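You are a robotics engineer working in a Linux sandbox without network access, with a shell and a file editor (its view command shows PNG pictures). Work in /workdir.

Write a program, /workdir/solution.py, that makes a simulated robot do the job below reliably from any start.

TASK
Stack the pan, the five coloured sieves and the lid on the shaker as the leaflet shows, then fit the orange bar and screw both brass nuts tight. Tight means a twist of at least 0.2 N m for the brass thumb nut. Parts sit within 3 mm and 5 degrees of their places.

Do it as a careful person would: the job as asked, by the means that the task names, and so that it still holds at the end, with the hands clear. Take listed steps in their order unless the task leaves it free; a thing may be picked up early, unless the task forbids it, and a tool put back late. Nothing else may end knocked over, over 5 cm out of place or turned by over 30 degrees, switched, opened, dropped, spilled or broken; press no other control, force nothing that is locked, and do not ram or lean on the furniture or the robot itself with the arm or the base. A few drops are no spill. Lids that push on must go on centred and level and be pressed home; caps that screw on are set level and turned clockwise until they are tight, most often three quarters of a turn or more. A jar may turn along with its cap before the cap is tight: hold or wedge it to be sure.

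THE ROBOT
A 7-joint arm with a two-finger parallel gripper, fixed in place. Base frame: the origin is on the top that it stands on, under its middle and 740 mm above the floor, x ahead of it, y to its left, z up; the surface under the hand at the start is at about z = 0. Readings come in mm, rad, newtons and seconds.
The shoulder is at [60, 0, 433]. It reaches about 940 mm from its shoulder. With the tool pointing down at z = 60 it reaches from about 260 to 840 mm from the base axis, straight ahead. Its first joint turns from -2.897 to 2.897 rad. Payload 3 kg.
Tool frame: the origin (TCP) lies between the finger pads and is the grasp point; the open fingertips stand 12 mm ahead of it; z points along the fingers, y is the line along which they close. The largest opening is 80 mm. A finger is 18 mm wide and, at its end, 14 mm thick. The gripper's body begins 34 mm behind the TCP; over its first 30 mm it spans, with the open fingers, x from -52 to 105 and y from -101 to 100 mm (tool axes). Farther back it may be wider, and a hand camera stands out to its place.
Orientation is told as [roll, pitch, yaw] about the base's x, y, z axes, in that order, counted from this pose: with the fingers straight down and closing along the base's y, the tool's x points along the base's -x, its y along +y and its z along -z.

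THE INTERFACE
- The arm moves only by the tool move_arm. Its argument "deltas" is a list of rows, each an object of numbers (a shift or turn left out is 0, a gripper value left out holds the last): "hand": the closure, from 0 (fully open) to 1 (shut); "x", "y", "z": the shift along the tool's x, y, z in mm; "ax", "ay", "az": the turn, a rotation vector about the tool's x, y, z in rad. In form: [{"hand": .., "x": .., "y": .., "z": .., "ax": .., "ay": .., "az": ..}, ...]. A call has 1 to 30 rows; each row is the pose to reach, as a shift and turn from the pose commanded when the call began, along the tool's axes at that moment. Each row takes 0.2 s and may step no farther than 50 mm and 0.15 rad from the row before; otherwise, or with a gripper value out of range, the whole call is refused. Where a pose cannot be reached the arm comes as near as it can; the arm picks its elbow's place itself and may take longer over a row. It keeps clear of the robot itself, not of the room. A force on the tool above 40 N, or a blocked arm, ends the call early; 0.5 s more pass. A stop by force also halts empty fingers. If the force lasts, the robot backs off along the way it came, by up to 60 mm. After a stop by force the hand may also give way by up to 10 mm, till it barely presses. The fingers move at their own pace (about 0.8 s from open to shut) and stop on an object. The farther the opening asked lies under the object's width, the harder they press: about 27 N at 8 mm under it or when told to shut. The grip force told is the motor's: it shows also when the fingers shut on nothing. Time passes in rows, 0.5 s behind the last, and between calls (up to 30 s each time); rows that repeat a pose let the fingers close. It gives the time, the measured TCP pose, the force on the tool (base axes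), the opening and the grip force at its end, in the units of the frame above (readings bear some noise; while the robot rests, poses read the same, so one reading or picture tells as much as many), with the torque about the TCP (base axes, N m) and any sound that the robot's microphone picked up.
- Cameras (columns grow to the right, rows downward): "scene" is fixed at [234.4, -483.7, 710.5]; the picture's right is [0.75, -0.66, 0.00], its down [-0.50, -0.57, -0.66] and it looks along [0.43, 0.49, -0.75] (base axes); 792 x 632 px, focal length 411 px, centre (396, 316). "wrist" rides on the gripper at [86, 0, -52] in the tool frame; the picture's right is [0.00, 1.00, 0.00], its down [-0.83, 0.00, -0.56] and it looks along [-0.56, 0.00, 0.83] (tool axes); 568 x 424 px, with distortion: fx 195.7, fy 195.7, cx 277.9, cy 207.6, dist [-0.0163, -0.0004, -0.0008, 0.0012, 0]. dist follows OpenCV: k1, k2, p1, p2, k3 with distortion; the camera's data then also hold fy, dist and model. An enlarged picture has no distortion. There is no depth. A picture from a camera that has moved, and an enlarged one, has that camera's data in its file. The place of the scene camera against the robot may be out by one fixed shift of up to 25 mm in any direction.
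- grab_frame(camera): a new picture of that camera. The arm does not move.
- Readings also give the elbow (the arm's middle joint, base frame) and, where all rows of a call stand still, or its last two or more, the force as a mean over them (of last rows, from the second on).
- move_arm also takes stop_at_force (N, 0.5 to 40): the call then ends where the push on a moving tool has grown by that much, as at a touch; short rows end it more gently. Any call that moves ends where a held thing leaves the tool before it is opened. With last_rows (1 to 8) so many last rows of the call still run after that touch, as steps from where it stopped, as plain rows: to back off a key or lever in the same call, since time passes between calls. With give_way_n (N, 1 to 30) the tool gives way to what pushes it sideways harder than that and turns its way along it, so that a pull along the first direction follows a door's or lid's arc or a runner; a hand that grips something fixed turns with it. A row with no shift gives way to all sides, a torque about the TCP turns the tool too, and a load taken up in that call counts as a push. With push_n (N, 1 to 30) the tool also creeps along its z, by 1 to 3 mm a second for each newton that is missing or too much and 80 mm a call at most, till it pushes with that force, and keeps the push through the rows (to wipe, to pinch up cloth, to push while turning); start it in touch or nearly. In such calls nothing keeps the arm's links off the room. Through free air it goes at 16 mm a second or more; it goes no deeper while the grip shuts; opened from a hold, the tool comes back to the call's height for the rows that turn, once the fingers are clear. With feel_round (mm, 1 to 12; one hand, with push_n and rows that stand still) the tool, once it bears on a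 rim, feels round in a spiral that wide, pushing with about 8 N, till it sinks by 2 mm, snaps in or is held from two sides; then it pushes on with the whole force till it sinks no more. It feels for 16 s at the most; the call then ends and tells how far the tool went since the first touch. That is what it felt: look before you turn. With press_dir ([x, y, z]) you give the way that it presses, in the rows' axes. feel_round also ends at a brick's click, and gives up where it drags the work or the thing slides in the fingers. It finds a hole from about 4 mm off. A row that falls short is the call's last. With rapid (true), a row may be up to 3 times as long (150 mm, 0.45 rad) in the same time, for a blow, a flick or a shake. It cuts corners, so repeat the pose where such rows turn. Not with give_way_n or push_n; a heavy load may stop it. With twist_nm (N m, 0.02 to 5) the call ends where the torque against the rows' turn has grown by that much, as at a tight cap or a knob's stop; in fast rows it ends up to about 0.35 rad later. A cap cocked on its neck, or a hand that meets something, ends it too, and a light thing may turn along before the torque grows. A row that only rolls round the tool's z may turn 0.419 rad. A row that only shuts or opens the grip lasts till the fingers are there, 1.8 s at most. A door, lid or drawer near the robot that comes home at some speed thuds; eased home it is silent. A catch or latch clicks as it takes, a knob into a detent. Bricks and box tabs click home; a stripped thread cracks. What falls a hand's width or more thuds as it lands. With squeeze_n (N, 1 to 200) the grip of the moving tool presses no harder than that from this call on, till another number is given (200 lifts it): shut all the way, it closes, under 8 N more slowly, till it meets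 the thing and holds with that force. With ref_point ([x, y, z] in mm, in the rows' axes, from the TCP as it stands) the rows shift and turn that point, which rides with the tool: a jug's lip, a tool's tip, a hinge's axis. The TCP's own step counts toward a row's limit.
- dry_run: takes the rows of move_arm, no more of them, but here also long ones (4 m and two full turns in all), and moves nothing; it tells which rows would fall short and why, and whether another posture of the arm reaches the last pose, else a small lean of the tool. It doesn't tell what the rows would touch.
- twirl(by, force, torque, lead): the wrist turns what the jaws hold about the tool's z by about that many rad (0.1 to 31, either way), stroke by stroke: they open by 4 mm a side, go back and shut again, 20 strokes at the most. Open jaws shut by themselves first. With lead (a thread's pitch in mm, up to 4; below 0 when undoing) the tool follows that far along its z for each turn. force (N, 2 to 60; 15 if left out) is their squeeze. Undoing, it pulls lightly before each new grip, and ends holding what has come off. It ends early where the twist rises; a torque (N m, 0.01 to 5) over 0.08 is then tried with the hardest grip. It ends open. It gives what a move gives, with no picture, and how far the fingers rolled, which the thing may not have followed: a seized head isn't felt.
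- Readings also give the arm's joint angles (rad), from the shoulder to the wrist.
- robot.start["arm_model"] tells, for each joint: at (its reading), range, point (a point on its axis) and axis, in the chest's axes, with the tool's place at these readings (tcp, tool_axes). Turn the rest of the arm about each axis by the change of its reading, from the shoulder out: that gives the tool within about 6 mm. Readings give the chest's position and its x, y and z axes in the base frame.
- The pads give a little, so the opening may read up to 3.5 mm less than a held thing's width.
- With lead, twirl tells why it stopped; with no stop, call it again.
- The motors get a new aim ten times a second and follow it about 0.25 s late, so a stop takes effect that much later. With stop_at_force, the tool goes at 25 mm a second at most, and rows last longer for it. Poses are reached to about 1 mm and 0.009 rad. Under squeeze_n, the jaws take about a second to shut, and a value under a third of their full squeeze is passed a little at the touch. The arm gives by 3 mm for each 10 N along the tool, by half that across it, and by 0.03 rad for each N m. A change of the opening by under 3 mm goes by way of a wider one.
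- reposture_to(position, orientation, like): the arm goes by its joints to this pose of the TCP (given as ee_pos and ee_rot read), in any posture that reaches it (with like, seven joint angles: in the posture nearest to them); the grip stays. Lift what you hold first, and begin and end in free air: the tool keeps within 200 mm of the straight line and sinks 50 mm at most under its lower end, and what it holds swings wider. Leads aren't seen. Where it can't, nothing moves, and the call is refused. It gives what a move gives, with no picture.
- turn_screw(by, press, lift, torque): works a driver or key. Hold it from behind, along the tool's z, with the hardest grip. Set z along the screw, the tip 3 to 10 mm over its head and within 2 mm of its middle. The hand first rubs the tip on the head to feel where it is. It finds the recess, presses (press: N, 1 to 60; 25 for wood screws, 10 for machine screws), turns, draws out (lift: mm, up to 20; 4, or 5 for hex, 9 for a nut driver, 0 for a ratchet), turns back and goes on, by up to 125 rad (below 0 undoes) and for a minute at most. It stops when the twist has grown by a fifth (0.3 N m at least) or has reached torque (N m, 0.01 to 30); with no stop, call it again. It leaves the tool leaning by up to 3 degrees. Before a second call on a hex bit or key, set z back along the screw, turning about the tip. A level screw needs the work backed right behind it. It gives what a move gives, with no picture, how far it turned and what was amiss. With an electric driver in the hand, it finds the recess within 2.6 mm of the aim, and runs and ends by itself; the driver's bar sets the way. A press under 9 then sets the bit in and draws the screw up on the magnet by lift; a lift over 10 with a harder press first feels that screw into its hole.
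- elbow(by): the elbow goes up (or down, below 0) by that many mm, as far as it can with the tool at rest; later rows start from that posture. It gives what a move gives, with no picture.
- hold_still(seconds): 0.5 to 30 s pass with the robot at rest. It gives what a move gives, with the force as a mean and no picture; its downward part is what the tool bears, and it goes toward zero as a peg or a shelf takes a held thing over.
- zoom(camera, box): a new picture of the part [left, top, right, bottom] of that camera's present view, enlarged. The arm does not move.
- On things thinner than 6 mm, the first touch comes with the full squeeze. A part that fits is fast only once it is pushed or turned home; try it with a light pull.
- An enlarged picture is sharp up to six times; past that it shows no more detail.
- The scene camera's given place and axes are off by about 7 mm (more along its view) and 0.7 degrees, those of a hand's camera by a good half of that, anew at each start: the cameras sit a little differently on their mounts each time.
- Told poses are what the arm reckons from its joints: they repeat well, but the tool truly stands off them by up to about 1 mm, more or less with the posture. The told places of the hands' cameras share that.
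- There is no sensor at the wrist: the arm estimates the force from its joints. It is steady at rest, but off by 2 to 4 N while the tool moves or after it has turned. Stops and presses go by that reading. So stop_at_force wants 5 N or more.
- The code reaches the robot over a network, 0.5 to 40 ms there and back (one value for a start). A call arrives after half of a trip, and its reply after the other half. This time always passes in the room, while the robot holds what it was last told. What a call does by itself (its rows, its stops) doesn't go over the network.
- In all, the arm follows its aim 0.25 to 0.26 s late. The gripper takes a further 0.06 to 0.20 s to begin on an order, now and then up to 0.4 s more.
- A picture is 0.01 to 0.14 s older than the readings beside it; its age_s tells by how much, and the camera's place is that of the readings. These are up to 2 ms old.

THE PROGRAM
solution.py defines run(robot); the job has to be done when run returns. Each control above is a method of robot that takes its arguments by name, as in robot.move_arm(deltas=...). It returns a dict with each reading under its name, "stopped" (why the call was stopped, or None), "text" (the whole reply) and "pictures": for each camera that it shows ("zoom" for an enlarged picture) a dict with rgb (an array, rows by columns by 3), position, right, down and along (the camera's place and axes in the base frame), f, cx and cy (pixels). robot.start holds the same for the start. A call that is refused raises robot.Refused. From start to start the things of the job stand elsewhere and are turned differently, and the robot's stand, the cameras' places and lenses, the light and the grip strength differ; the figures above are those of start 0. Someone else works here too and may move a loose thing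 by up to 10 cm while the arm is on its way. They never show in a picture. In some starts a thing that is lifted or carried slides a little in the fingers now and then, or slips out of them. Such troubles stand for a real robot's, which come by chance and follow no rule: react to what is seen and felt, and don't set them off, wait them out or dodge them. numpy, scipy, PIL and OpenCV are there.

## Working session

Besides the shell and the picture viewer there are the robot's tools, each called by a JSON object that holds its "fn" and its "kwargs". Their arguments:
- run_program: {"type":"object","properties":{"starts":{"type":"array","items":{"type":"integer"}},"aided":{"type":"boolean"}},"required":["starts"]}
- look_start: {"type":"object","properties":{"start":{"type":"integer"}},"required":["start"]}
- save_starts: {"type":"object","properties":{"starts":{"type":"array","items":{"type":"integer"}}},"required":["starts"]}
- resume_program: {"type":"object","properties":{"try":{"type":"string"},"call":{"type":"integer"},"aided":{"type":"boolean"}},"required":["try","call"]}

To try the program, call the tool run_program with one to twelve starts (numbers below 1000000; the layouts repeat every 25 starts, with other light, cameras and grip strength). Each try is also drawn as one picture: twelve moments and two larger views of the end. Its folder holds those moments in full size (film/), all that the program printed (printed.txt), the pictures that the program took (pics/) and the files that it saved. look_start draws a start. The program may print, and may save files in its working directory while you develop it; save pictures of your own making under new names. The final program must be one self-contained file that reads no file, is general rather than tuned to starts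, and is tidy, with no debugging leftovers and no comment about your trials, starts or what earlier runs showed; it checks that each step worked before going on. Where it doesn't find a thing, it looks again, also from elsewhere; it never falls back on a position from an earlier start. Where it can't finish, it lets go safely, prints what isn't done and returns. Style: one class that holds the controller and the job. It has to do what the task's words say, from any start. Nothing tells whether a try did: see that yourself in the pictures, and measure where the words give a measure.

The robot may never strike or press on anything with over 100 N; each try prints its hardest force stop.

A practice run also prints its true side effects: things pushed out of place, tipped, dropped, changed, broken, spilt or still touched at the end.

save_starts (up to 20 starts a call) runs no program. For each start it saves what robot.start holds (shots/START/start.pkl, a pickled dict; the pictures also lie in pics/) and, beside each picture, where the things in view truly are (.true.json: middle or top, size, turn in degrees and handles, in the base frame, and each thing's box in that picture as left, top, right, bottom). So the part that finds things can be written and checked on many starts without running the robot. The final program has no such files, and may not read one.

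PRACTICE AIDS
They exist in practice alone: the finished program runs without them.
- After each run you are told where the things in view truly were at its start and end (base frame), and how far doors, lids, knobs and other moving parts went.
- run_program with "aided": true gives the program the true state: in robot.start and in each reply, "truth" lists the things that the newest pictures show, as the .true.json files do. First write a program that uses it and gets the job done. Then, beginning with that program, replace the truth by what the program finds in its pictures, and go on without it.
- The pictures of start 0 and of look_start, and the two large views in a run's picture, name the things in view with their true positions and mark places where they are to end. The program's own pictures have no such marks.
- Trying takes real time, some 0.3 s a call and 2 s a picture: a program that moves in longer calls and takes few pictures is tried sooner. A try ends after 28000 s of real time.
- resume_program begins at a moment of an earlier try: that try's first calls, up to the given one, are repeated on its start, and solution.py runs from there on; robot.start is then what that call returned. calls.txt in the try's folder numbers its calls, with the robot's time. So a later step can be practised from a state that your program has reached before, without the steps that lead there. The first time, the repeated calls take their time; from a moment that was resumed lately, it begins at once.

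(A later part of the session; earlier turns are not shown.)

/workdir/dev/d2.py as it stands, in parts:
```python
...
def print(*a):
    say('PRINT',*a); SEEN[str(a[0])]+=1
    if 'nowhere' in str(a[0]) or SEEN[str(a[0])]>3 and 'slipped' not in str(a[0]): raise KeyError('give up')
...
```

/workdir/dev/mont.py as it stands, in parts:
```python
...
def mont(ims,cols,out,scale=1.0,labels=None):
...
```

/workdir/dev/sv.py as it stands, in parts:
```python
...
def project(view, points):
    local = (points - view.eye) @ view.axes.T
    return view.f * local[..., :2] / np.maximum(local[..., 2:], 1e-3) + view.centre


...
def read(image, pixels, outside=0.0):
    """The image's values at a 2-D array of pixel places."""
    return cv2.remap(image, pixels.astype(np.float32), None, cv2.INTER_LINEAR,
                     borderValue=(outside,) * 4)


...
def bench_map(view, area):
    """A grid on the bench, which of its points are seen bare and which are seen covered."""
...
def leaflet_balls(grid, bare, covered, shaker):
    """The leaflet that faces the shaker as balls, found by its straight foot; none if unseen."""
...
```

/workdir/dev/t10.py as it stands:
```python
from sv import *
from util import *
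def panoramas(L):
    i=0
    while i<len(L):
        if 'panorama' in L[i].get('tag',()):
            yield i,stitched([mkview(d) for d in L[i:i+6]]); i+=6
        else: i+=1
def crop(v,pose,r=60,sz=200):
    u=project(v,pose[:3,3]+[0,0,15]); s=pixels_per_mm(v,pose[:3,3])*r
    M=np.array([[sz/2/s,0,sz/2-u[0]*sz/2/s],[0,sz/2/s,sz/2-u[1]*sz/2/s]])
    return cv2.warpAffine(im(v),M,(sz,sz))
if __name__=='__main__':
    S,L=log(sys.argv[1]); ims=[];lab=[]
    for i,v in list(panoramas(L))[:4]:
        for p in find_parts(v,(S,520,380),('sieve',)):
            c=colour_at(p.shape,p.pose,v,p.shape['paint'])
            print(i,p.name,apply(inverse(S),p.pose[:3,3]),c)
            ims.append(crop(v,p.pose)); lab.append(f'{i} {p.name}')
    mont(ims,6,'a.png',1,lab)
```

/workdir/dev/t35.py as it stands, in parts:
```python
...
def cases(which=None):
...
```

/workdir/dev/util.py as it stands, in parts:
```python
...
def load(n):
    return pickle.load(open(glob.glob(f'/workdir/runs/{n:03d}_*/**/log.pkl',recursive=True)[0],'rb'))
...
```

{"fn": "run_program", "kwargs": {"starts": [477,485,475,463,464,465,466,467,468,469,470,471]}}

```text
start 477: the program ran to its end; ended at 805 s after 599 calls; force stops 0; side effects: none; picture: runs/058_start477/film.png
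truly, at the start (base frame, mm): sieve pan middle [740.0, -318.0, 15.0], turned -134.0 degrees; blue sieve middle [225.0, 31.0, 15.0], turned -63.0 degrees; green sieve middle [609.0, -359.0, 15.0], turned -97.0 degrees; yellow sieve middle [442.0, 24.0, 15.0], turned -169.0 degrees; red sieve middle [307.0, -156.0, 15.0], turned -22.0 degrees; black sieve middle [401.0, 179.0, 15.0], turned 12.0 degrees; sieve lid middle [660.0, -220.0, 14.0], turned 114.0 degrees; clamp bar middle [552.0, -99.0, 6.0], turned -45.0 degrees; brass thumb nut middle [474.0, -351.0, 7.0], turned 106.0 degrees; brass thumb nut middle [569.0, -180.0, 7.0], turned 69.0 degrees
truly, at the end (base frame, mm): sieve pan middle [470.0, -180.0, 51.0], turned -133.0 degrees; blue sieve middle [470.0, -181.0, 75.0], turned -169.0 degrees; green sieve middle [470.0, -180.0, 99.0], turned -158.0 degrees; yellow sieve middle [470.0, -180.0, 123.0], turned 128.0 degrees; red sieve middle [471.0, -180.0, 147.0], turned -84.0 degrees; black sieve middle [471.0, -181.0, 171.0], turned -53.0 degrees; sieve lid middle [471.0, -181.0, 194.0], turned 69.0 degrees; clamp bar middle [470.0, -180.0, 214.0], turned -45.0 degrees; brass thumb nut middle [418.0, -128.0, 227.0], turned 67.0 degrees; brass thumb nut middle [523.0, -233.0, 227.0], turned -79.0 degrees; sieve leaflet middle [710.0, 48.0, 133.0], turned -47.0 degrees; bearing bar middle [737.0, -433.0, 15.0], turned -45.0 degrees

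start 485: the program ran to its end; ended at 725 s after 516 calls; force stops 0; side effects: none; picture: runs/058_start485/film.png
truly, at the start (base frame, mm): sieve pan middle [654.0, -397.0, 15.0], turned -65.0 degrees; blue sieve middle [248.0, 35.0, 15.0], turned -59.0 degrees; green sieve middle [682.0, -227.0, 15.0], turned -49.0 degrees; yellow sieve middle [409.0, -34.0, 15.0], turned -11.0 degrees; red sieve middle [399.0, -287.0, 15.0], turned -37.0 degrees; black sieve middle [358.0, 131.0, 15.0], turned 72.0 degrees; sieve lid middle [463.0, -421.0, 14.0], turned 142.0 degrees; clamp bar middle [579.0, -83.0, 6.0], turned -46.0 degrees; brass thumb nut middle [850.0, -224.0, 7.0], turned -85.0 degrees; brass thumb nut middle [783.0, -353.0, 7.0], turned 87.0 degrees
truly, at the end (base frame, mm): sieve pan middle [470.0, -180.0, 51.0], turned -79.0 degrees; blue sieve middle [470.0, -181.0, 75.0], turned -133.0 degrees; green sieve middle [470.0, -180.0, 99.0], turned -108.0 degrees; yellow sieve middle [470.0, -180.0, 123.0], turned 3.0 degrees; red sieve middle [470.0, -181.0, 147.0], turned -38.0 degrees; black sieve middle [470.0, -180.0, 171.0], turned 11.0 degrees; sieve lid middle [471.0, -180.0, 194.0], turned 172.0 degrees; clamp bar middle [470.0, -180.0, 214.0], turned -45.0 degrees; brass thumb nut middle [523.0, -233.0, 227.0], turned 9.0 degrees; brass thumb nut middle [418.0, -128.0, 227.0], turned -160.0 degrees; sieve leaflet middle [713.0, 64.0, 133.0], turned -46.0 degrees; bearing bar middle [737.0, -433.0, 15.0], turned -45.0 degrees

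start 475: the program ran to its end; ended at 597 s after 458 calls; force stops 0; side effects: none; picture: runs/058_start475/film.png
truly, at the start (base frame, mm): sieve pan middle [783.0, -360.0, 15.0], turned -37.0 degrees; blue sieve middle [342.0, -127.0, 15.0], turned -66.0 degrees; green sieve middle [471.0, -380.0, 15.0], turned 76.0 degrees; yellow sieve middle [466.0, -35.0, 15.0], turned -47.0 degrees; red sieve middle [368.0, -300.0, 15.0], turned -70.0 degrees; black sieve middle [359.0, 67.0, 15.0], turned -6.0 degrees; sieve lid middle [684.0, -278.0, 14.0], turned -150.0 degrees; clamp bar middle [587.0, -116.0, 6.0], turned -73.0 degrees; brass thumb nut middle [592.0, -399.0, 7.0], turned -113.0 degrees; brass thumb nut middle [630.0, -445.0, 7.0], turned -101.0 degrees
truly, at the end (base frame, mm): sieve pan middle [506.0, -216.0, 51.0], turned 36.0 degrees; blue sieve middle [506.0, -216.0, 75.0], turned -84.0 degrees; green sieve middle [506.0, -216.0, 99.0], turned 89.0 degrees; yellow sieve middle [506.0, -216.0, 123.0], turned -63.0 degrees; red sieve middle [506.0, -216.0, 147.0], turned -70.0 degrees; black sieve middle [505.0, -216.0, 171.0], turned -67.0 degrees; sieve lid middle [506.0, -215.0, 194.0], turned -180.0 degrees; clamp bar middle [505.0, -216.0, 214.0], turned -46.0 degrees; brass thumb nut middle [558.0, -268.0, 227.0], turned -132.0 degrees; brass thumb nut middle [453.0, -163.0, 227.0], turned -165.0 degrees; sieve leaflet middle [715.0, 40.0, 133.0], turned -41.0 degrees; bearing bar middle [772.0, -468.0, 15.0], turned -45.0 degrees

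start 463: the program ran to its end; ended at 578 s after 430 calls; force stops 0; side effects: none; picture: runs/058_start463/film.png
truly, at the start (base frame, mm): sieve pan middle [765.0, -312.0, 15.0], turned -172.0 degrees; blue sieve middle [240.0, -71.0, 15.0], turned -106.0 degrees; green sieve middle [538.0, -563.0, 15.0], turned -93.0 degrees; yellow sieve middle [634.0, -129.0, 15.0], turned 64.0 degrees; red sieve middle [395.0, -98.0, 15.0], turned 9.0 degrees; black sieve middle [471.0, -1.0, 15.0], turned 44.0 degrees; sieve lid middle [558.0, -358.0, 14.0], turned -55.0 degrees; clamp bar middle [342.0, -296.0, 6.0], turned -105.0 degrees; brass thumb nut middle [448.0, -401.0, 7.0], turned -131.0 degrees; brass thumb nut middle [515.0, -442.0, 7.0], turned 140.0 degrees
truly, at the end (base frame, mm): sieve pan middle [506.0, -216.0, 51.0], turned -95.0 degrees; blue sieve middle [506.0, -216.0, 75.0], turned 72.0 degrees; green sieve middle [505.0, -216.0, 99.0], turned -47.0 degrees; yellow sieve middle [506.0, -216.0, 123.0], turned 33.0 degrees; red sieve middle [506.0, -216.0, 147.0], turned 24.0 degrees; black sieve middle [505.0, -216.0, 171.0], turned 29.0 degrees; sieve lid middle [506.0, -216.0, 194.0], turned -40.0 degrees; clamp bar middle [506.0, -216.0, 214.0], turned -45.0 degrees; brass thumb nut middle [558.0, -268.0, 227.0], turned -154.0 degrees; brass thumb nut middle [453.0, -163.0, 227.0], turned 88.0 degrees; sieve leaflet middle [738.0, 26.0, 133.0], turned -39.0 degrees; bearing bar middle [772.0, -468.0, 15.0], turned -45.0 degrees

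start 464: the program ran to its end; ended at 568 s after 424 calls; force stops 0; side effects: none; picture: runs/058_start464/film.png
truly, at the start (base frame, mm): sieve pan middle [325.0, -735.0, 15.0], turned 62.0 degrees; blue sieve middle [12.0, -177.0, 15.0], turned -117.0 degrees; green sieve middle [24.0, -604.0, 15.0], turned -15.0 degrees; yellow sieve middle [216.0, -275.0, 15.0], turned 150.0 degrees; red sieve middle [58.0, -287.0, 15.0], turned -68.0 degrees; black sieve middle [-65.0, -414.0, 15.0], turned 16.0 degrees; sieve lid middle [235.0, -625.0, 14.0], turned -90.0 degrees; clamp bar middle [239.0, -448.0, 6.0], turned -66.0 degrees; brass thumb nut middle [107.0, -645.0, 7.0], turned -167.0 degrees; brass thumb nut middle [-26.0, -791.0, 7.0], turned -84.0 degrees
truly, at the end (base frame, mm): sieve pan middle [105.0, -460.0, 51.0], turned 63.0 degrees; blue sieve middle [105.0, -460.0, 75.0], turned -131.0 degrees; green sieve middle [105.0, -460.0, 99.0], turned 16.0 degrees; yellow sieve middle [105.0, -460.0, 123.0], turned 77.0 degrees; red sieve middle [105.0, -460.0, 147.0], turned -125.0 degrees; black sieve middle [105.0, -460.0, 171.0], turned 17.0 degrees; sieve lid middle [105.0, -461.0, 194.0], turned -105.0 degrees; clamp bar middle [105.0, -460.0, 214.0], turned -90.0 degrees; brass thumb nut middle [105.0, -386.0, 227.0], turned 113.0 degrees; brass thumb nut middle [105.0, -534.0, 227.0], turned -112.0 degrees; sieve leaflet middle [435.0, -424.0, 133.0], turned -96.0 degrees; bearing bar middle [115.0, -827.0, 15.0], turned -90.0 degrees

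start 465: the program ran to its end; ended at 607 s after 439 calls; force stops 0; side effects: none; picture: runs/058_start465/film.png
truly, at the start (base frame, mm): sieve pan middle [757.0, 302.0, 15.0], turned 97.0 degrees; blue sieve middle [277.0, 146.0, 15.0], turned 130.0 degrees; green sieve middle [585.0, 9.0, 15.0], turned 108.0 degrees; yellow sieve middle [318.0, 293.0, 15.0], turned 26.0 degrees; red sieve middle [455.0, 68.0, 15.0], turned -117.0 degrees; black sieve middle [141.0, 243.0, 15.0], turned 10.0 degrees; sieve lid middle [712.0, 104.0, 14.0], turned -72.0 degrees; clamp bar middle [496.0, 343.0, 6.0], turned -20.0 degrees; brass thumb nut middle [667.0, 308.0, 7.0], turned -94.0 degrees; brass thumb nut middle [688.0, 381.0, 7.0], turned 16.0 degrees
truly, at the end (base frame, mm): sieve pan middle [460.0, 205.0, 51.0], turned 172.0 degrees; blue sieve middle [460.0, 205.0, 75.0], turned -20.0 degrees; green sieve middle [460.0, 205.0, 99.0], turned 123.0 degrees; yellow sieve middle [460.0, 205.0, 123.0], turned 26.0 degrees; red sieve middle [460.0, 205.0, 147.0], turned -115.0 degrees; black sieve middle [460.0, 205.0, 171.0], turned -75.0 degrees; sieve lid middle [461.0, 205.0, 194.0], turned -42.0 degrees; clamp bar middle [460.0, 205.0, 214.0], turned 180.0 degrees; brass thumb nut middle [386.0, 205.0, 227.0], turned -87.0 degrees; brass thumb nut middle [534.0, 205.0, 227.0], turned -8.0 degrees; bearing bar middle [827.0, 215.0, 15.0], turned 0.0 degrees; sieve leaflet middle [387.0, 533.0, 133.0], turned -4.0 degrees

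start 466: the program ran to its end; ended at 646 s after 471 calls; force stops 0; side effects: none; picture: runs/058_start466/film.png
truly, at the start (base frame, mm): sieve pan middle [717.0, -263.0, 15.0], turned 19.0 degrees; blue sieve middle [272.0, 40.0, 15.0], turned -55.0 degrees; green sieve middle [498.0, -368.0, 15.0], turned 121.0 degrees; yellow sieve middle [387.0, -35.0, 15.0], turned -37.0 degrees; red sieve middle [370.0, -319.0, 15.0], turned -98.0 degrees; black sieve middle [400.0, 142.0, 15.0], turned 140.0 degrees; sieve lid middle [444.0, -480.0, 14.0], turned -164.0 degrees; clamp bar middle [575.0, -75.0, 6.0], turned -53.0 degrees; brass thumb nut middle [608.0, -196.0, 7.0], turned 130.0 degrees; brass thumb nut middle [823.0, -311.0, 7.0], turned -32.0 degrees
truly, at the end (base frame, mm): sieve pan middle [471.0, -181.0, 51.0], turned 145.0 degrees; blue sieve middle [471.0, -181.0, 75.0], turned 149.0 degrees; green sieve middle [471.0, -180.0, 99.0], turned 135.0 degrees; yellow sieve middle [471.0, -180.0, 123.0], turned -68.0 degrees; red sieve middle [470.0, -180.0, 147.0], turned -97.0 degrees; black sieve middle [471.0, -180.0, 171.0], turned 111.0 degrees; sieve lid middle [471.0, -181.0, 194.0], turned 166.0 degrees; clamp bar middle [471.0, -181.0, 214.0], turned -45.0 degrees; brass thumb nut middle [523.0, -233.0, 227.0], turned 133.0 degrees; brass thumb nut middle [418.0, -128.0, 227.0], turned 141.0 degrees; sieve leaflet middle [707.0, 51.0, 133.0], turned -54.0 degrees; bearing bar middle [737.0, -433.0, 15.0], turned -45.0 degrees

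start 467: the program ran to its end; ended at 625 s after 460 calls; force stops 0; side effects: none; picture: runs/058_start467/film.png
truly, at the start (base frame, mm): sieve pan middle [860.0, -271.0, 15.0], turned -44.0 degrees; blue sieve middle [244.0, -29.0, 15.0], turned -47.0 degrees; green sieve middle [547.0, -415.0, 15.0], turned 120.0 degrees; yellow sieve middle [379.0, -274.0, 15.0], turned -126.0 degrees; red sieve middle [424.0, -39.0, 15.0], turned -73.0 degrees; black sieve middle [346.0, 104.0, 15.0], turned -132.0 degrees; sieve lid middle [687.0, -306.0, 14.0], turned -87.0 degrees; clamp bar middle [315.0, -175.0, 6.0], turned -130.0 degrees; brass thumb nut middle [486.0, -356.0, 7.0], turned 15.0 degrees; brass thumb nut middle [770.0, -380.0, 7.0], turned -60.0 degrees
truly, at the end (base frame, mm): sieve pan middle [506.0, -216.0, 51.0], turned -30.0 degrees; blue sieve middle [506.0, -217.0, 75.0], turned -107.0 degrees; green sieve middle [506.0, -216.0, 99.0], turned 179.0 degrees; yellow sieve middle [506.0, -216.0, 123.0], turned -126.0 degrees; red sieve middle [506.0, -216.0, 147.0], turned -102.0 degrees; black sieve middle [506.0, -216.0, 171.0], turned 169.0 degrees; sieve lid middle [506.0, -215.0, 194.0], turned -72.0 degrees; clamp bar middle [505.0, -216.0, 214.0], turned -45.0 degrees; brass thumb nut middle [453.0, -163.0, 227.0], turned -56.0 degrees; brass thumb nut middle [558.0, -268.0, 227.0], turned -83.0 degrees; sieve leaflet middle [741.0, 31.0, 133.0], turned -40.0 degrees; bearing bar middle [772.0, -468.0, 15.0], turned -45.0 degrees

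start 468: the program ran to its end; ended at 575 s after 425 calls; force stops 0; side effects: none; picture: runs/058_start468/film.png
truly, at the start (base frame, mm): sieve pan middle [741.0, 333.0, 15.0], turned 144.0 degrees; blue sieve middle [277.0, 144.0, 15.0], turned -51.0 degrees; green sieve middle [637.0, -4.0, 15.0], turned -62.0 degrees; yellow sieve middle [340.0, 340.0, 15.0], turned -140.0 degrees; red sieve middle [484.0, 35.0, 15.0], turned 163.0 degrees; black sieve middle [160.0, 388.0, 15.0], turned -24.0 degrees; sieve lid middle [650.0, 211.0, 14.0], turned -177.0 degrees; clamp bar middle [577.0, 342.0, 6.0], turned 174.0 degrees; brass thumb nut middle [610.0, 113.0, 7.0], turned 162.0 degrees; brass thumb nut middle [758.0, 69.0, 7.0], turned -175.0 degrees
truly, at the end (base frame, mm): sieve pan middle [460.0, 205.0, 51.0], turned -140.0 degrees; blue sieve middle [459.0, 205.0, 75.0], turned 158.0 degrees; green sieve middle [459.0, 205.0, 99.0], turned -47.0 degrees; yellow sieve middle [460.0, 206.0, 123.0], turned 146.0 degrees; red sieve middle [460.0, 205.0, 147.0], turned 162.0 degrees; black sieve middle [460.0, 205.0, 171.0], turned -84.0 degrees; sieve lid middle [460.0, 206.0, 194.0], turned -177.0 degrees; clamp bar middle [461.0, 205.0, 214.0], turned 180.0 degrees; brass thumb nut middle [534.0, 205.0, 227.0], turned 107.0 degrees; brass thumb nut middle [386.0, 205.0, 227.0], turned -170.0 degrees; sieve leaflet middle [505.0, 532.0, 133.0], turned 0.0 degrees; bearing bar middle [827.0, 215.0, 15.0], turned 0.0 degrees

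start 469: the program ran to its end; ended at 629 s after 467 calls; force stops 0; side effects: none; picture: runs/058_start469/film.png
truly, at the start (base frame, mm): sieve pan middle [780.0, -347.0, 15.0], turned -48.0 degrees; blue sieve middle [248.0, -24.0, 15.0], turned -62.0 degrees; green sieve middle [421.0, -413.0, 15.0], turned -117.0 degrees; yellow sieve middle [479.0, -57.0, 15.0], turned -19.0 degrees; red sieve middle [305.0, -283.0, 15.0], turned 169.0 degrees; black sieve middle [351.0, 44.0, 15.0], turned -32.0 degrees; sieve lid middle [711.0, -242.0, 14.0], turned -75.0 degrees; clamp bar middle [468.0, -287.0, 6.0], turned 133.0 degrees; brass thumb nut middle [607.0, -468.0, 7.0], turned -156.0 degrees; brass thumb nut middle [638.0, -413.0, 7.0], turned 12.0 degrees; yellow t-shirt middle [277.0, 234.0, 35.0], its own corners (two of the hem, then the upper outer ends) [[337.0, 288.0, 2.0], [296.0, 221.0, 1.0], [195.0, 292.0, 1.0], [371.0, 225.0, 3.0]], the middle of its top edge [174.0, 206.0, 2.0], 17% lying open; sieve leaflet middle [751.0, -42.0, 133.0], turned -46.0 degrees
truly, at the end (base frame, mm): sieve pan middle [506.0, -215.0, 51.0], turned 26.0 degrees; blue sieve middle [505.0, -215.0, 75.0], turned -123.0 degrees; green sieve middle [506.0, -215.0, 99.0], turned -102.0 degrees; yellow sieve middle [506.0, -215.0, 123.0], turned -4.0 degrees; red sieve middle [506.0, -216.0, 147.0], turned 168.0 degrees; black sieve middle [506.0, -216.0, 171.0], turned -120.0 degrees; sieve lid middle [506.0, -216.0, 194.0], turned -86.0 degrees; clamp bar middle [506.0, -215.0, 214.0], turned 135.0 degrees; brass thumb nut middle [453.0, -163.0, 227.0], turned 122.0 degrees; brass thumb nut middle [558.0, -268.0, 227.0], turned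 13.0 degrees; sieve leaflet middle [751.0, -42.0, 133.0], turned -46.0 degrees; bearing bar middle [772.0, -468.0, 15.0], turned -45.0 degrees

start 470: the program ran to its end; ended at 775 s after 581 calls; force stops 0; side effects: none; picture: runs/058_start470/film.png
truly, at the start (base frame, mm): sieve pan middle [874.0, -204.0, 15.0], turned 59.0 degrees; blue sieve middle [258.0, -3.0, 15.0], turned -74.0 degrees; green sieve middle [636.0, -424.0, 15.0], turned 126.0 degrees; yellow sieve middle [406.0, -312.0, 15.0], turned 86.0 degrees; red sieve middle [320.0, -197.0, 15.0], turned 7.0 degrees; black sieve middle [370.0, 108.0, 15.0], turned -37.0 degrees; sieve lid middle [698.0, -296.0, 14.0], turned -15.0 degrees; clamp bar middle [561.0, -120.0, 6.0], turned -31.0 degrees; brass thumb nut middle [453.0, -455.0, 7.0], turned 55.0 degrees; brass thumb nut middle [496.0, -398.0, 7.0], turned -176.0 degrees; sieve leaflet middle [658.0, 80.0, 133.0], turned -53.0 degrees
truly, at the end (base frame, mm): sieve pan middle [506.0, -216.0, 51.0], turned 134.0 degrees; blue sieve middle [505.0, -216.0, 75.0], turned -104.0 degrees; green sieve middle [506.0, -216.0, 99.0], turned 51.0 degrees; yellow sieve middle [505.0, -215.0, 123.0], turned 24.0 degrees; red sieve middle [505.0, -216.0, 147.0], turned 6.0 degrees; black sieve middle [506.0, -216.0, 171.0], turned -102.0 degrees; sieve lid middle [506.0, -216.0, 194.0], turned 8.0 degrees; clamp bar middle [505.0, -216.0, 214.0], turned -45.0 degrees; brass thumb nut middle [453.0, -163.0, 227.0], turned 8.0 degrees; brass thumb nut middle [558.0, -268.0, 227.0], turned 170.0 degrees; bearing bar middle [772.0, -468.0, 15.0], turned -45.0 degrees; sieve leaflet middle [658.0, 80.0, 133.0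], turned -53.0 degrees

start 471: the program ran to its end; ended at 662 s after 470 calls; force stops 0; side effects: none; picture: runs/058_start471/film.png
truly, at the start (base frame, mm): sieve pan middle [390.0, -362.0, 15.0], turned 61.0 degrees; blue sieve middle [211.0, 34.0, 15.0], turned -72.0 degrees; green sieve middle [608.0, -154.0, 15.0], turned 62.0 degrees; yellow sieve middle [321.0, -42.0, 15.0], turned -80.0 degrees; red sieve middle [482.0, -5.0, 15.0], turned -93.0 degrees; black sieve middle [349.0, 133.0, 15.0], turned 76.0 degrees; sieve lid middle [620.0, -321.0, 14.0], turned -10.0 degrees; clamp bar middle [760.0, -220.0, 6.0], turned 164.0 degrees; brass thumb nut middle [462.0, -298.0, 7.0], turned -136.0 degrees; brass thumb nut middle [492.0, -506.0, 7.0], turned -179.0 degrees; sieve leaflet middle [632.0, 132.0, 133.0], turned -40.0 degrees
truly, at the end (base frame, mm): sieve pan middle [435.0, -145.0, 51.0], turned 91.0 degrees; blue sieve middle [435.0, -145.0, 75.0], turned -90.0 degrees; green sieve middle [435.0, -145.0, 99.0], turned 119.0 degrees; yellow sieve middle [435.0, -145.0, 123.0], turned 98.0 degrees; red sieve middle [435.0, -146.0, 147.0], turned -4.0 degrees; black sieve middle [435.0, -145.0, 171.0], turned 1.0 degrees; sieve lid middle [435.0, -145.0, 194.0], turned -55.0 degrees; clamp bar middle [435.0, -146.0, 214.0], turned 135.0 degrees; brass thumb nut middle [487.0, -197.0, 227.0], turned -56.0 degrees; brass thumb nut middle [383.0, -93.0, 227.0], turned -175.0 degrees; bearing bar middle [701.0, -397.0, 15.0], turned -45.0 degrees; sieve leaflet middle [632.0, 132.0, 133.0], turned -40.0 degrees
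```

```bash
cd /workdir/dev && ./st.sh 058; cat st.sh; ls ../runs/058_start477
```

```text
== 058_start463
 577.6 PRINT The stack is built and clamped.
 577.6 END grip 31.2 real 848 shaker [ 505.75 -215.56] -45.0
   strokes 0.27+ 0.42+ 0.64+
== 058_start464
 568.3 PRINT The stack is built and clamped.
 568.3 END grip 32.7 real 811 shaker [ 105.08 -459.77] -90.0
   strokes 0.53+ 0.52+
== 058_start465
 226.6 PRINT Setback: the black has shifted in the fingers
 607.3 PRINT The stack is built and clamped.
 607.3 END grip 34.6 real 872 shaker [460.08 205.  ] 0.1
   strokes 0.42+ 0.43+
== 058_start466
  53.4 PRINT Setback: the pan isn't where it was seen
 646.0 PRINT The stack is built and clamped.
 646.0 END grip 41.4 real 936 shaker [ 471.16 -180.65] -45.1
   strokes 0.55+ 0.29+ 0.36+
== 058_start467
 129.5 PRINT Setback: the green isn't where it was seen
 624.6 PRINT The stack is built and clamped.
 624.6 END grip 40.0 real 896 shaker [ 505.97 -216.57] -45.1
   strokes 0.27+ 0.53+ 0.41+
== 058_start468
 574.5 PRINT The stack is built and clamped.
 574.5 END grip 42.6 real 852 shaker [460.28 205.21] -0.0
   strokes 0.39+ 0.52+
== 058_start469
 456.0 PRINT Setback: the nut slipped out of the fingers
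 629.5 PRINT The stack is built and clamped.
 629.5 END grip 40.5 real 893 shaker [ 505.68 -215.82] -45.0
   strokes 0.47+ 0.30+ 0.36+
== 058_start470
 202.4 PRINT Setback: the yellow slipped out of the fingers
 306.8 PRINT Setback: the lid slipped out of the fingers
 575.1 PRINT Setback: the nut isn't where it was seen
 774.5 PRINT The stack is built and clamped.
 774.5 END grip 27.3 real 1076 shaker [ 506.15 -214.67] -44.9
   strokes 0.34+ 0.27+ 0.24+ 0.46+
== 058_start471
 139.0 PRINT Setback: the green isn't where it was seen
 662.5 PRINT The stack is built and clamped.
 662.5 END grip 41.9 real 989 shaker [ 435.02 -144.88] -44.8
   strokes 0.50+ 0.42+
== 058_start475
 455.8 PRINT Setback: the nut slipped out of the fingers
 596.8 PRINT The stack is built and clamped.
 596.8 END grip 25.5 real 843 shaker [ 505.65 -216.01] -45.1
   strokes 0.30+ 0.33+ 0.48+
== 058_start477
 238.6 PRINT Setback: the black slipped out of the fingers
 584.1 PRINT Setback: the nut slipped out of the fingers
 805.3 PRINT The stack is built and clamped.
 805.3 END grip 30.6 real 1097 shaker [ 470.75 -180.7 ] -45.1
   strokes 0.46+ 0.50+
== 058_start485
  43.6 PRINT Setback: the pan isn't where it was seen
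 725.3 PRINT The stack is built and clamped.
 725.3 END grip 36.3 real 1127 shaker [ 469.55 -180.12] -45.0
   strokes 0.31+ 0.28+ 0.47+
#!/bin/bash
# summary of a run
cd /workdir/runs; for d in $(ls -d $1_* | sort -t t -k3 -n); do echo "== $d"; grep 'PRINT\|CRASH\|END' $d/out.txt | cut -c1-150; echo "   strokes" $(grep '  stroke ' $d/out.txt | awk '{print $4}'); done
calls.txt
film
film.png
log.pkl
out.txt
pics
printed.txt
solution.py
state.pkl
```

```bash
cd /workdir && ls shots | tr '\n' ' '; ls runs/058_start477/film; ls dev | tr '\n' ' '; df -h /workdir | tail -1
```

```text
0 1 10 11 12 13 14 15 16 17 18 19 2 20 21 22 23 24 25 26 27 28 29 3 30 31 32 33 34 35 36 37 38 39 4 5 6 7 8 9 00_0s.png
01_41s.png
02_69s.png
03_105s.png
04_149s.png
05_185s.png
06_267s.png
07_332s.png
08_460s.png
09_635s.png
10_706s.png
11_805s.png
a.png arm.py b.png ba.py build.sh col.pkl col2.pkl col3.pkl col4.pkl d1.py d2.py d3.py e1.py e10.py e11.py e12.py e13.py e14.py e15.py e16.py e17.py e18.py e19.py e2.py e3.py e3h.py e4.py e5.py e53.py e54.py e55.py e56.py e57.py e6.py e7.py e8.py e9.py ed.py final_055.py geo.py he0.npy kin.py lay.pkl leaf.pkl lib0.py m0.png m1.py m18.png m9.png mont.py nuts.pkl o0.txt o1.txt old p1.py p2.py p3.py pano.py panos s0_head.py s0_v052.py s0_v053.py s0_v054.py s0_v055.py s1_v047.py s1_v052.py s1_v054.py s1_vision.py s2_arm.py s2_v054.py s3_job.py s3_v026.py s3_v030.py s3_v038.py s3_v045.py s3_v046.py s3_v052.py s3_v053.py s3_v054.py s3_v055.py shk.pkl show.py show2.py st.sh sv.py t1.py t10.py t11.py t12.py t13.py t14.py t15.py t16.py t17.py t18.py t19.py t2.py t20.py t21.py t22.py t23.py t24.py t25.py t26.py t27.py t28.py t29.py t3.py t30.py t31.py t32.py t33.py t34.py t35.py t36.py t37.py t38.py t39.py t4.py t40.py t41.py t42.py t43.py t44.py t45.py t46.py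 t47.py t48.py t49.py t5.py t50.py t51.py t52.py t53.py t54.py t6.py t7.py t8.py t9.py tmp.py util.py w.sh /dev/vda        252G   27G   55G  33% /
```

View /workdir/runs/058_start477/film.png

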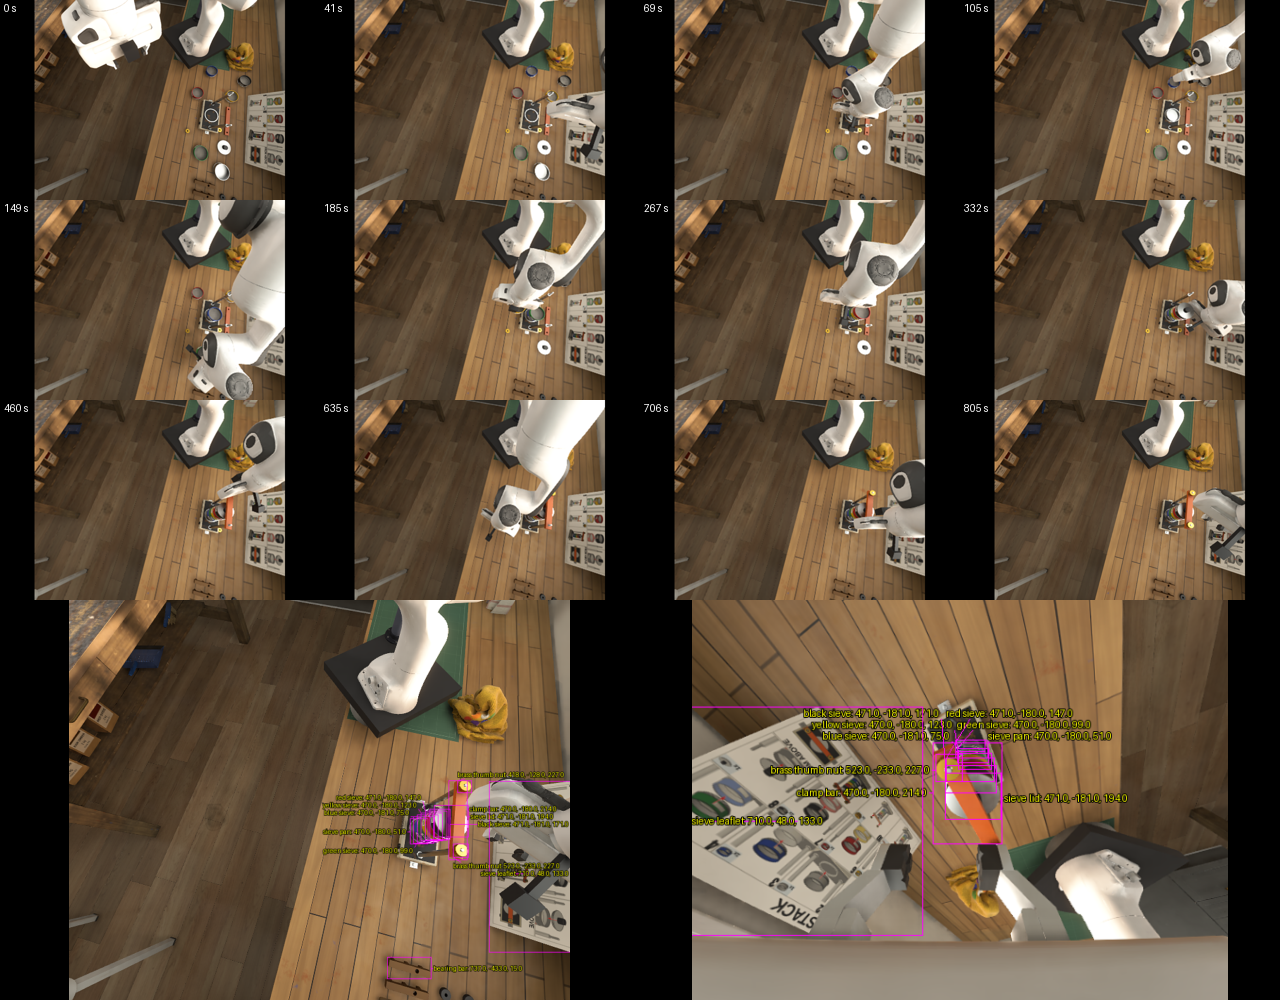

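```bash
cd /workdir/dev && cat t44.py pano.py; ls panos | tr '\n' ' '; ls ../runs/*/log.pkl | wc -l; grep -l leaf.pkl *.py
```

```text
from t35 import *
from collections import Counter
want=Counter(list(STACK)+['bar','nut','nut'])
import sys
k=int(sys.argv[1]); worst={}
for i,(s,S,v,foot,line) in enumerate(cases()):
    if i%2!=k: continue
    v.balance=colour_balance(v,S)
    P=[]
    for p in find_parts(v,(S,520,380),want):
        x,y,_=abs(apply(inverse(S),p.pose[:3,3]))
        if x>100 or y>60: P.append(p)
    P=distinct(P); got=Counter(p.name for p in P)
    if got!=want: print(s,'missing',dict(want-got),'extra',dict(got-want),[(p.name,round(p.doubt,2)) for p in P if p.name in (got-want)],v.balance.round(2))
print('done')
from t10 import *
S,L=log(sys.argv[1]); P=list(panoramas(L)); print([i for i,_ in P])
mont([im(P[int(k)][1]) for k in sys.argv[4:]],int(sys.argv[3]),'a.png',float(sys.argv[2]),sys.argv[4:])
1.pkl 10.pkl 12.pkl 13.pkl 14.pkl 15.pkl 16.pkl 17.pkl 18.pkl 19.pkl 2.pkl 20.pkl 21.pkl 22.pkl 23.pkl 24.pkl 3.pkl 301.pkl 302.pkl 303.pkl 304.pkl 305.pkl 306.pkl 307.pkl 308.pkl 309.pkl 310.pkl 311.pkl 312.pkl 313.pkl 314.pkl 315.pkl 316.pkl 317.pkl 318.pkl 319.pkl 320.pkl 321.pkl 322.pkl 323.pkl 324.pkl 325.pkl 326.pkl 327.pkl 328.pkl 329.pkl 330.pkl 331.pkl 332.pkl 333.pkl 334.pkl 335.pkl 336.pkl 337.pkl 338.pkl 339.pkl 340.pkl 341.pkl 342.pkl 343.pkl 344.pkl 345.pkl 346.pkl 347.pkl 348.pkl 349.pkl 350.pkl 351.pkl 352.pkl 353.pkl 354.pkl 355.pkl 356.pkl 357.pkl 358.pkl 359.pkl 360.pkl 37.pkl 39.pkl 4.pkl 48.pkl 5.pkl 6.pkl 7.pkl 8.pkl 9.pkl 181
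t34.py
t35.py
```

```bash
cd /workdir/dev && cat t34.py t35.py t10.py mont.py
```

```text
from t10 import *
import json,os,re
# truth leaflets per layout
T={}
for f in glob.glob('/workdir/shots/*/pics/*.true.json'):
    s=int(f.split('/')[3])%25
    for t in json.load(open(f))['things']:
        if t['name']=='sieve leaflet': T[s]=(t['centre'],t['yaw'])
print(sorted(T))
os.makedirs('panos',exist_ok=True); seen=set()
for r in sorted(glob.glob('/workdir/runs/0[2-9]*_start*'),reverse=True):
    s=int(r.split('start')[1])
    if s in seen or not os.path.exists(r+'/log.pkl'): continue
    if os.path.exists(f'panos/{s}.pkl'): seen.add(s); continue
    try: S,L=pickle.load(open(r+'/log.pkl','rb')); i,v=next(panoramas(L))
    except Exception as e: continue
    if i>12 or i<9: continue
    seen.add(s); d={k:x for k,x in vars(v).items() if k not in('slopes','rgb')}; d['rgb']=v.rgb.astype(np.uint8)
    m=re.search(r'survey.*',open(r+'/out.txt').read())
    pickle.dump((S,d,m and m.group(0)),open(f'panos/{s}.pkl','wb'))
pickle.dump(T,open('leaf.pkl','wb')); print(len(seen),sorted(seen))
from t10 import *
import re
T=pickle.load(open('leaf.pkl','rb'))
T.update({2:([710,48,133],-47),8:([730,22,133],-45),12:([11,716,133],46),14:([435,-424,133],-96),16:([707,51,133],-54),19:([751,-42,133],-46),21:([632,132,133],-40),24:([714,60,133],-41)})
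def cases(which=None):
    for f in sorted(glob.glob('panos/*.pkl'),key=lambda f:int(f[6:-4])):
        s=int(f[6:-4])
        if which and s not in which: continue
        S,d,line=pickle.load(open(f,'rb')); v=mkview(d)
        foot=None
        if s%25 in T:
            c,y=T[s%25]; foot=shift(*c[:2])@turn(z=np.radians(y))@shift(y=-67)
        yield s,S,v,foot,line
if __name__=='__main__':
  for s,S,v,foot,line in cases():
    if foot is None: print(s,re.search(r'leaflet.*',line).group(0)); continue
    grid,rgb,seen=flatten(v,S,520,380,4); light=np.log(cv2.GaussianBlur(rgb,(0,0),.7)+10); ch=light[...,:2]-light[...,1:]
    near=seen&(np.linalg.norm(grid-S[:3,3],axis=-1)<280)
    l=apply(inverse(foot),grid); m=seen&(abs(l[...,0])<200)&(l[...,1]>4)&(l[...,1]<40)
    F=inverse(S)@foot; w=np.median(ch[near],0); p=np.median(ch[m],0)
    g,b,c=bench_map(v,(S,520,380)); B=leaflet_balls(g,b,c,yaw_of(S))
    if s>300: print(s,F[:2,3].round(),'%3.0f'%np.degrees(yaw_of(F)),'n',m.sum(),'wood',w,'paper-wood',p-w,'dL %.2f'%(np.median(light[m].mean(-1))-np.median(light[near].mean(-1))),'cov %.2f'%c[m].mean(),(apply(inverse(foot),B[:,:3].mean(0))[:2]-[0,67]).round() if len(B) else None)
from sv import *
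from util import *
def panoramas(L):
    i=0
    while i<len(L):
        if 'panorama' in L[i].get('tag',()):
            yield i,stitched([mkview(d) for d in L[i:i+6]]); i+=6
        else: i+=1
def crop(v,pose,r=60,sz=200):
    u=project(v,pose[:3,3]+[0,0,15]); s=pixels_per_mm(v,pose[:3,3])*r
    M=np.array([[sz/2/s,0,sz/2-u[0]*sz/2/s],[0,sz/2/s,sz/2-u[1]*sz/2/s]])
    return cv2.warpAffine(im(v),M,(sz,sz))
if __name__=='__main__':
    S,L=log(sys.argv[1]); ims=[];lab=[]
    for i,v in list(panoramas(L))[:4]:
        for p in find_parts(v,(S,520,380),('sieve',)):
            c=colour_at(p.shape,p.pose,v,p.shape['paint'])
            print(i,p.name,apply(inverse(S),p.pose[:3,3]),c)
            ims.append(crop(v,p.pose)); lab.append(f'{i} {p.name}')
    mont(ims,6,'a.png',1,lab)
import cv2,sys,numpy as np
def mont(ims,cols,out,scale=1.0,labels=None):
    ims=[cv2.imread(i) if isinstance(i,str) else i for i in ims]
    ims=[cv2.resize(i,None,fx=scale,fy=scale,interpolation=cv2.INTER_AREA if scale<1 else cv2.INTER_CUBIC) for i in ims]
    h=max(i.shape[0] for i in ims);w=max(i.shape[1] for i in ims)
    rows=(len(ims)+cols-1)//cols
    M=np.zeros((rows*h,cols*w,3),np.uint8)
    for k,i in enumerate(ims):
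        r,c=divmod(k,cols);M[r*h:r*h+i.shape[0],c*w:c*w+i.shape[1]]=i
        if labels: cv2.putText(M,str(labels[k]),(c*w+5,r*h+22),0,0.7,(0,255,255),2)
    cv2.imwrite(out,M)
if __name__=='__main__':
    mont(sys.argv[4:],int(sys.argv[2]),sys.argv[1],float(sys.argv[3]),[s.split('/')[-1][:-4] for s in sys.argv[4:]])
```

```bash
cd /workdir/dev && cat > t55.py <<'E'
from t35 import *
a,b=int(sys.argv[1]),int(sys.argv[2]); ims=[];lab=[]
for s,S,v,foot,line in cases(range(a,b+1)):
    g,bb,c=bench_map(v,(S,520,380)); B=leaflet_balls(g,bb,c,S)
    if not len(B): print(s,'none'); continue
    P=B[:,:3].reshape(-1,14,3); o=P[0,0]; ex=P[-1,0]-o; ez=P[0,-1]-o
    u,w=np.meshgrid(np.linspace(-.03,1.03,380),np.linspace(1.03,-.03,270))
    pts=o+u[...,None]*ex+w[...,None]*ez
    img=read(v.rgb,project(v,pts)); img=(img*200/np.percentile(img,90)).clip(0,255).astype(np.uint8)[...,::-1]
    ims.append(np.ascontiguousarray(img)); lab.append(s)
mont(ims,5,'a.png',1,lab)
E
python t55.py 301 325
```

```text
(no output)
```

View /workdir/dev/a.png

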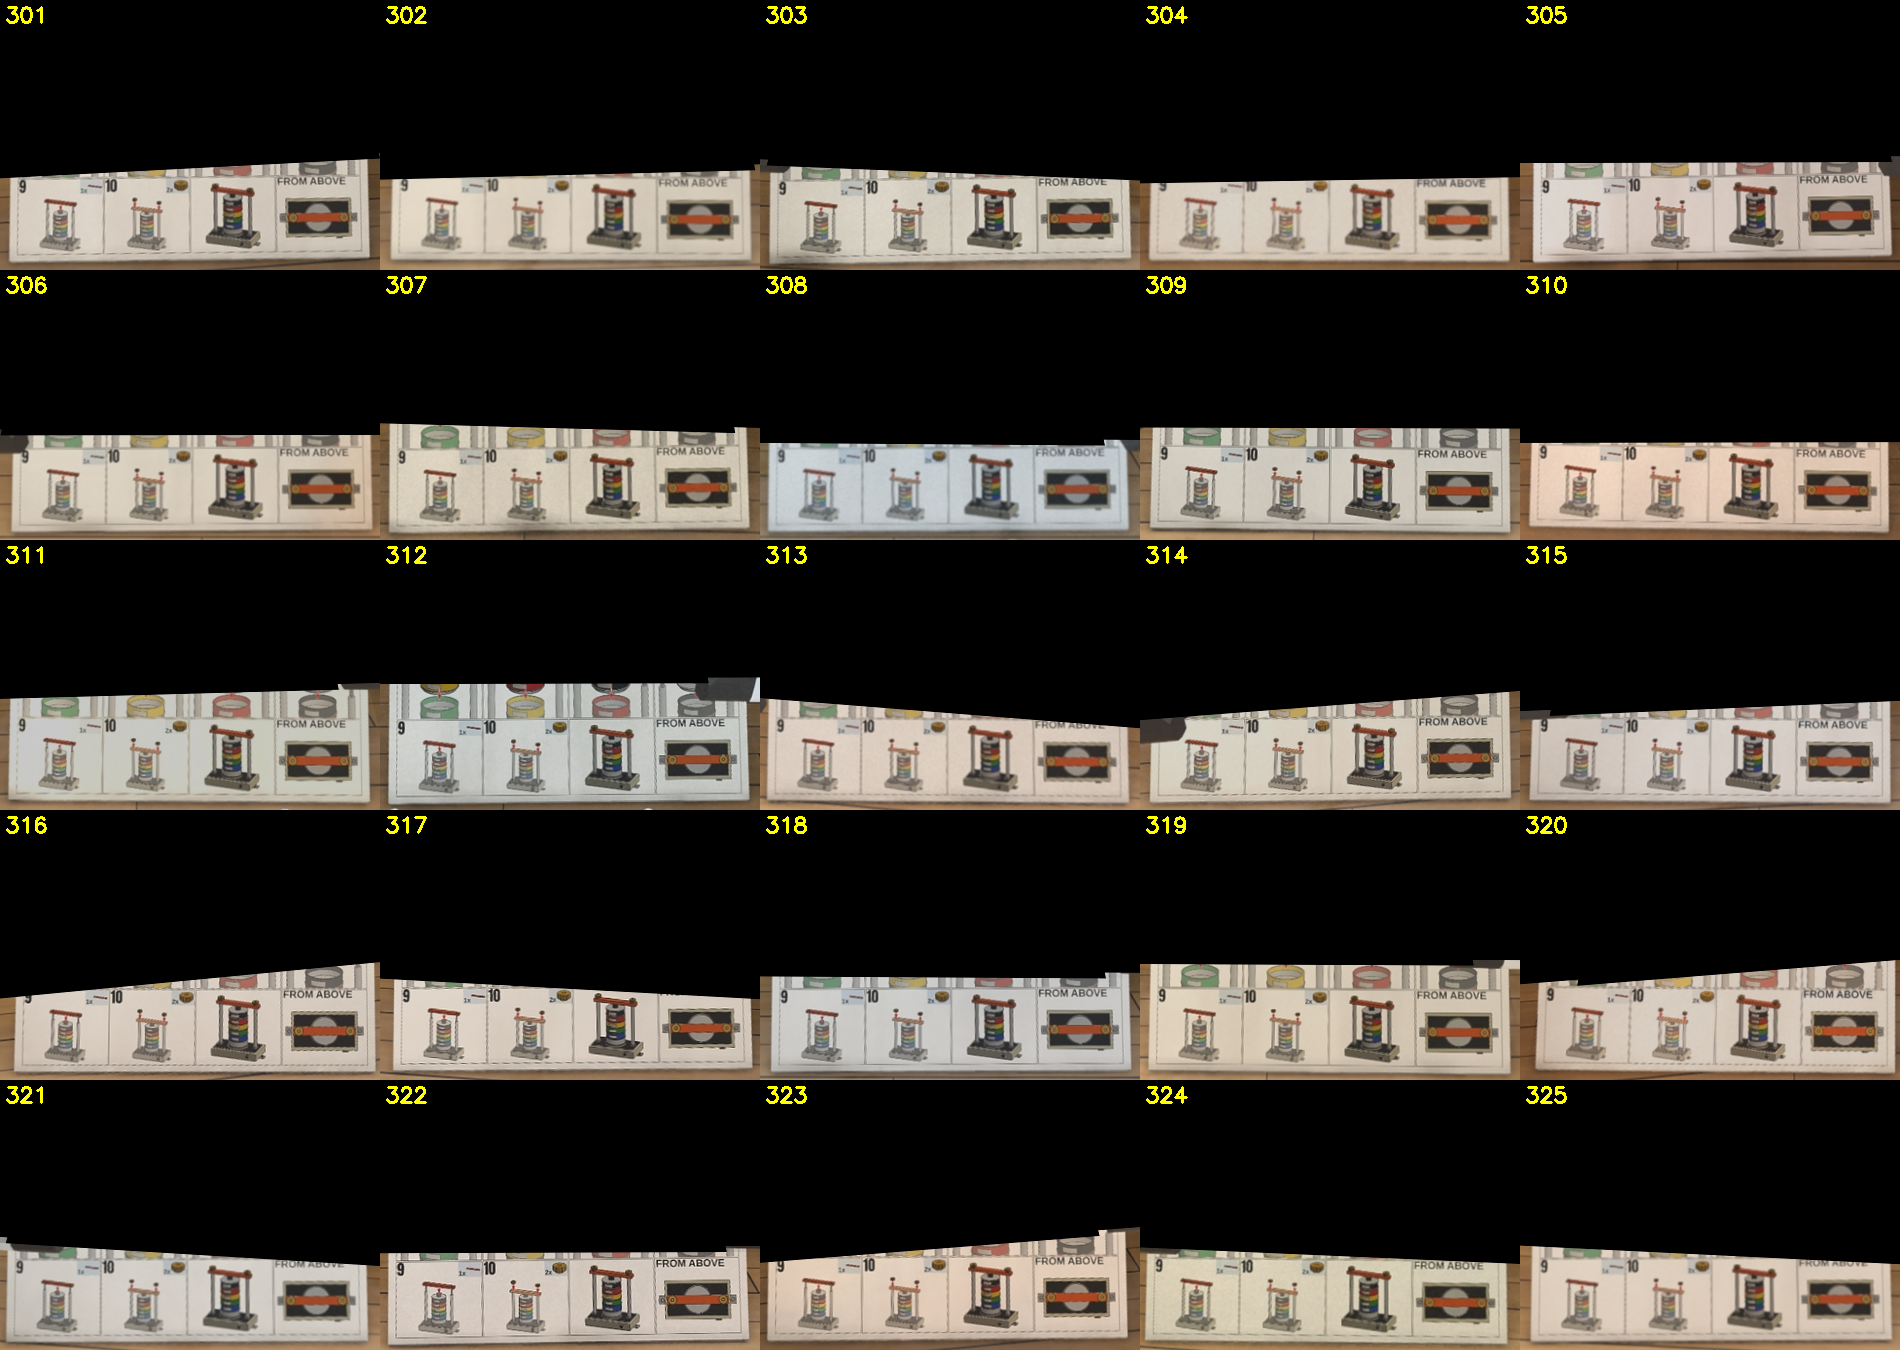

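```bash
cd /workdir && ls start0/pics; python - <<'E'
import json
d=json.load(open('/workdir/shots/0/pics/000_scene.true.json')) if __import__('os').path.exists('/workdir/shots/0/pics/000_scene.true.json') else None
print(json.dumps(d)[:2500])
E
ls runs | head -30; ls runs/001*/pics | head -40
```

```text
000_scene.json
000_scene.png
000_wrist.json
000_wrist.png
{"time_s": 0.0, "things": [{"name": "sieve pan", "centre": [783.0, -360.0, 15.0], "size": [78.0, 78.0, 30.0], "yaw": -37.0, "tilt": 0, "foot_top_z": [0.0, 30.0], "box": [541, 352, 585, 392]}, {"name": "blue sieve", "centre": [342.0, -127.0, 15.0], "size": [78.0, 78.0, 30.0], "yaw": -66.0, "tilt": 0, "foot_top_z": [0.0, 30.0], "box": [286, 407, 333, 454]}, {"name": "green sieve", "centre": [471.0, -380.0, 15.0], "size": [78.0, 78.0, 30.0], "yaw": 76.0, "tilt": 0, "foot_top_z": [0.0, 30.0], "box": [441, 462, 491, 516]}, {"name": "yellow sieve", "centre": [466.0, -35.0, 15.0], "size": [78.0, 78.0, 30.0], "yaw": -47.0, "tilt": 0, "foot_top_z": [0.0, 30.0], "box": [315, 341, 355, 380]}, {"name": "red sieve", "centre": [368.0, -300.0, 15.0], "size": [78.0, 78.0, 30.0], "yaw": -70.0, "tilt": 0, "foot_top_z": [0.0, 30.0], "box": [361, 468, 410, 523]}, {"name": "black sieve", "centre": [359.0, 67.0, 15.0], "size": [78.0, 78.0, 30.0], "yaw": -6.0, "tilt": 0, "foot_top_z": [0.0, 30.0], "box": [241, 340, 283, 378]}, {"name": "sieve lid", "centre": [684.0, -278.0, 14.0], "size": [78.0, 78.0, 27.0], "yaw": -150.0, "tilt": 0, "foot_top_z": [0.0, 27.0], "box": [477, 360, 518, 394]}, {"name": "clamp bar", "centre": [587.0, -116.0, 6.0], "size": [180.0, 24.0, 12.0], "yaw": -73.0, "tilt": 0, "foot_top_z": [0.0, 12.0], "box": [367, 332, 448, 379]}, {"name": "brass thumb nut", "centre": [592.0, -399.0, 7.0], "size": [27.0, 27.0, 14.0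], "yaw": -113.0, "tilt": 0, "foot_top_z": [0.0, 14.0], "box": [511, 442, 527, 458]}, {"name": "brass thumb nut", "centre": [630.0, -445.0, 7.0], "size": [27.0, 27.0, 14.0], "yaw": -101.0, "tilt": 0, "foot_top_z": [0.0, 14.0], "box": [546, 447, 563, 463]}, {"name": "sieve leaflet", "centre": [715.0, 40.0, 133.0], "size": [420.0, 193.0, 265.0], "yaw": -41.0, "tilt": 0, "foot_top_z": [0.0, 265.0], "box": [298, 174, 505, 319]}]}
003_start0
004_start0
005_start0
006_start0
007_start0
007_start25
008_start100
008_start125
008_start150
008_start175
008_start200
008_start225
008_start50
008_start75
009_start175
010_start175
011_start175
012_start175
013_start175
014_start175
015_start1
015_start2
015_start3
016_start1
017_start26
018_start1
019_start0
019_start1
019_start16
019_start3ls: cannot access 'runs/001*/pics': No such file or directory
```

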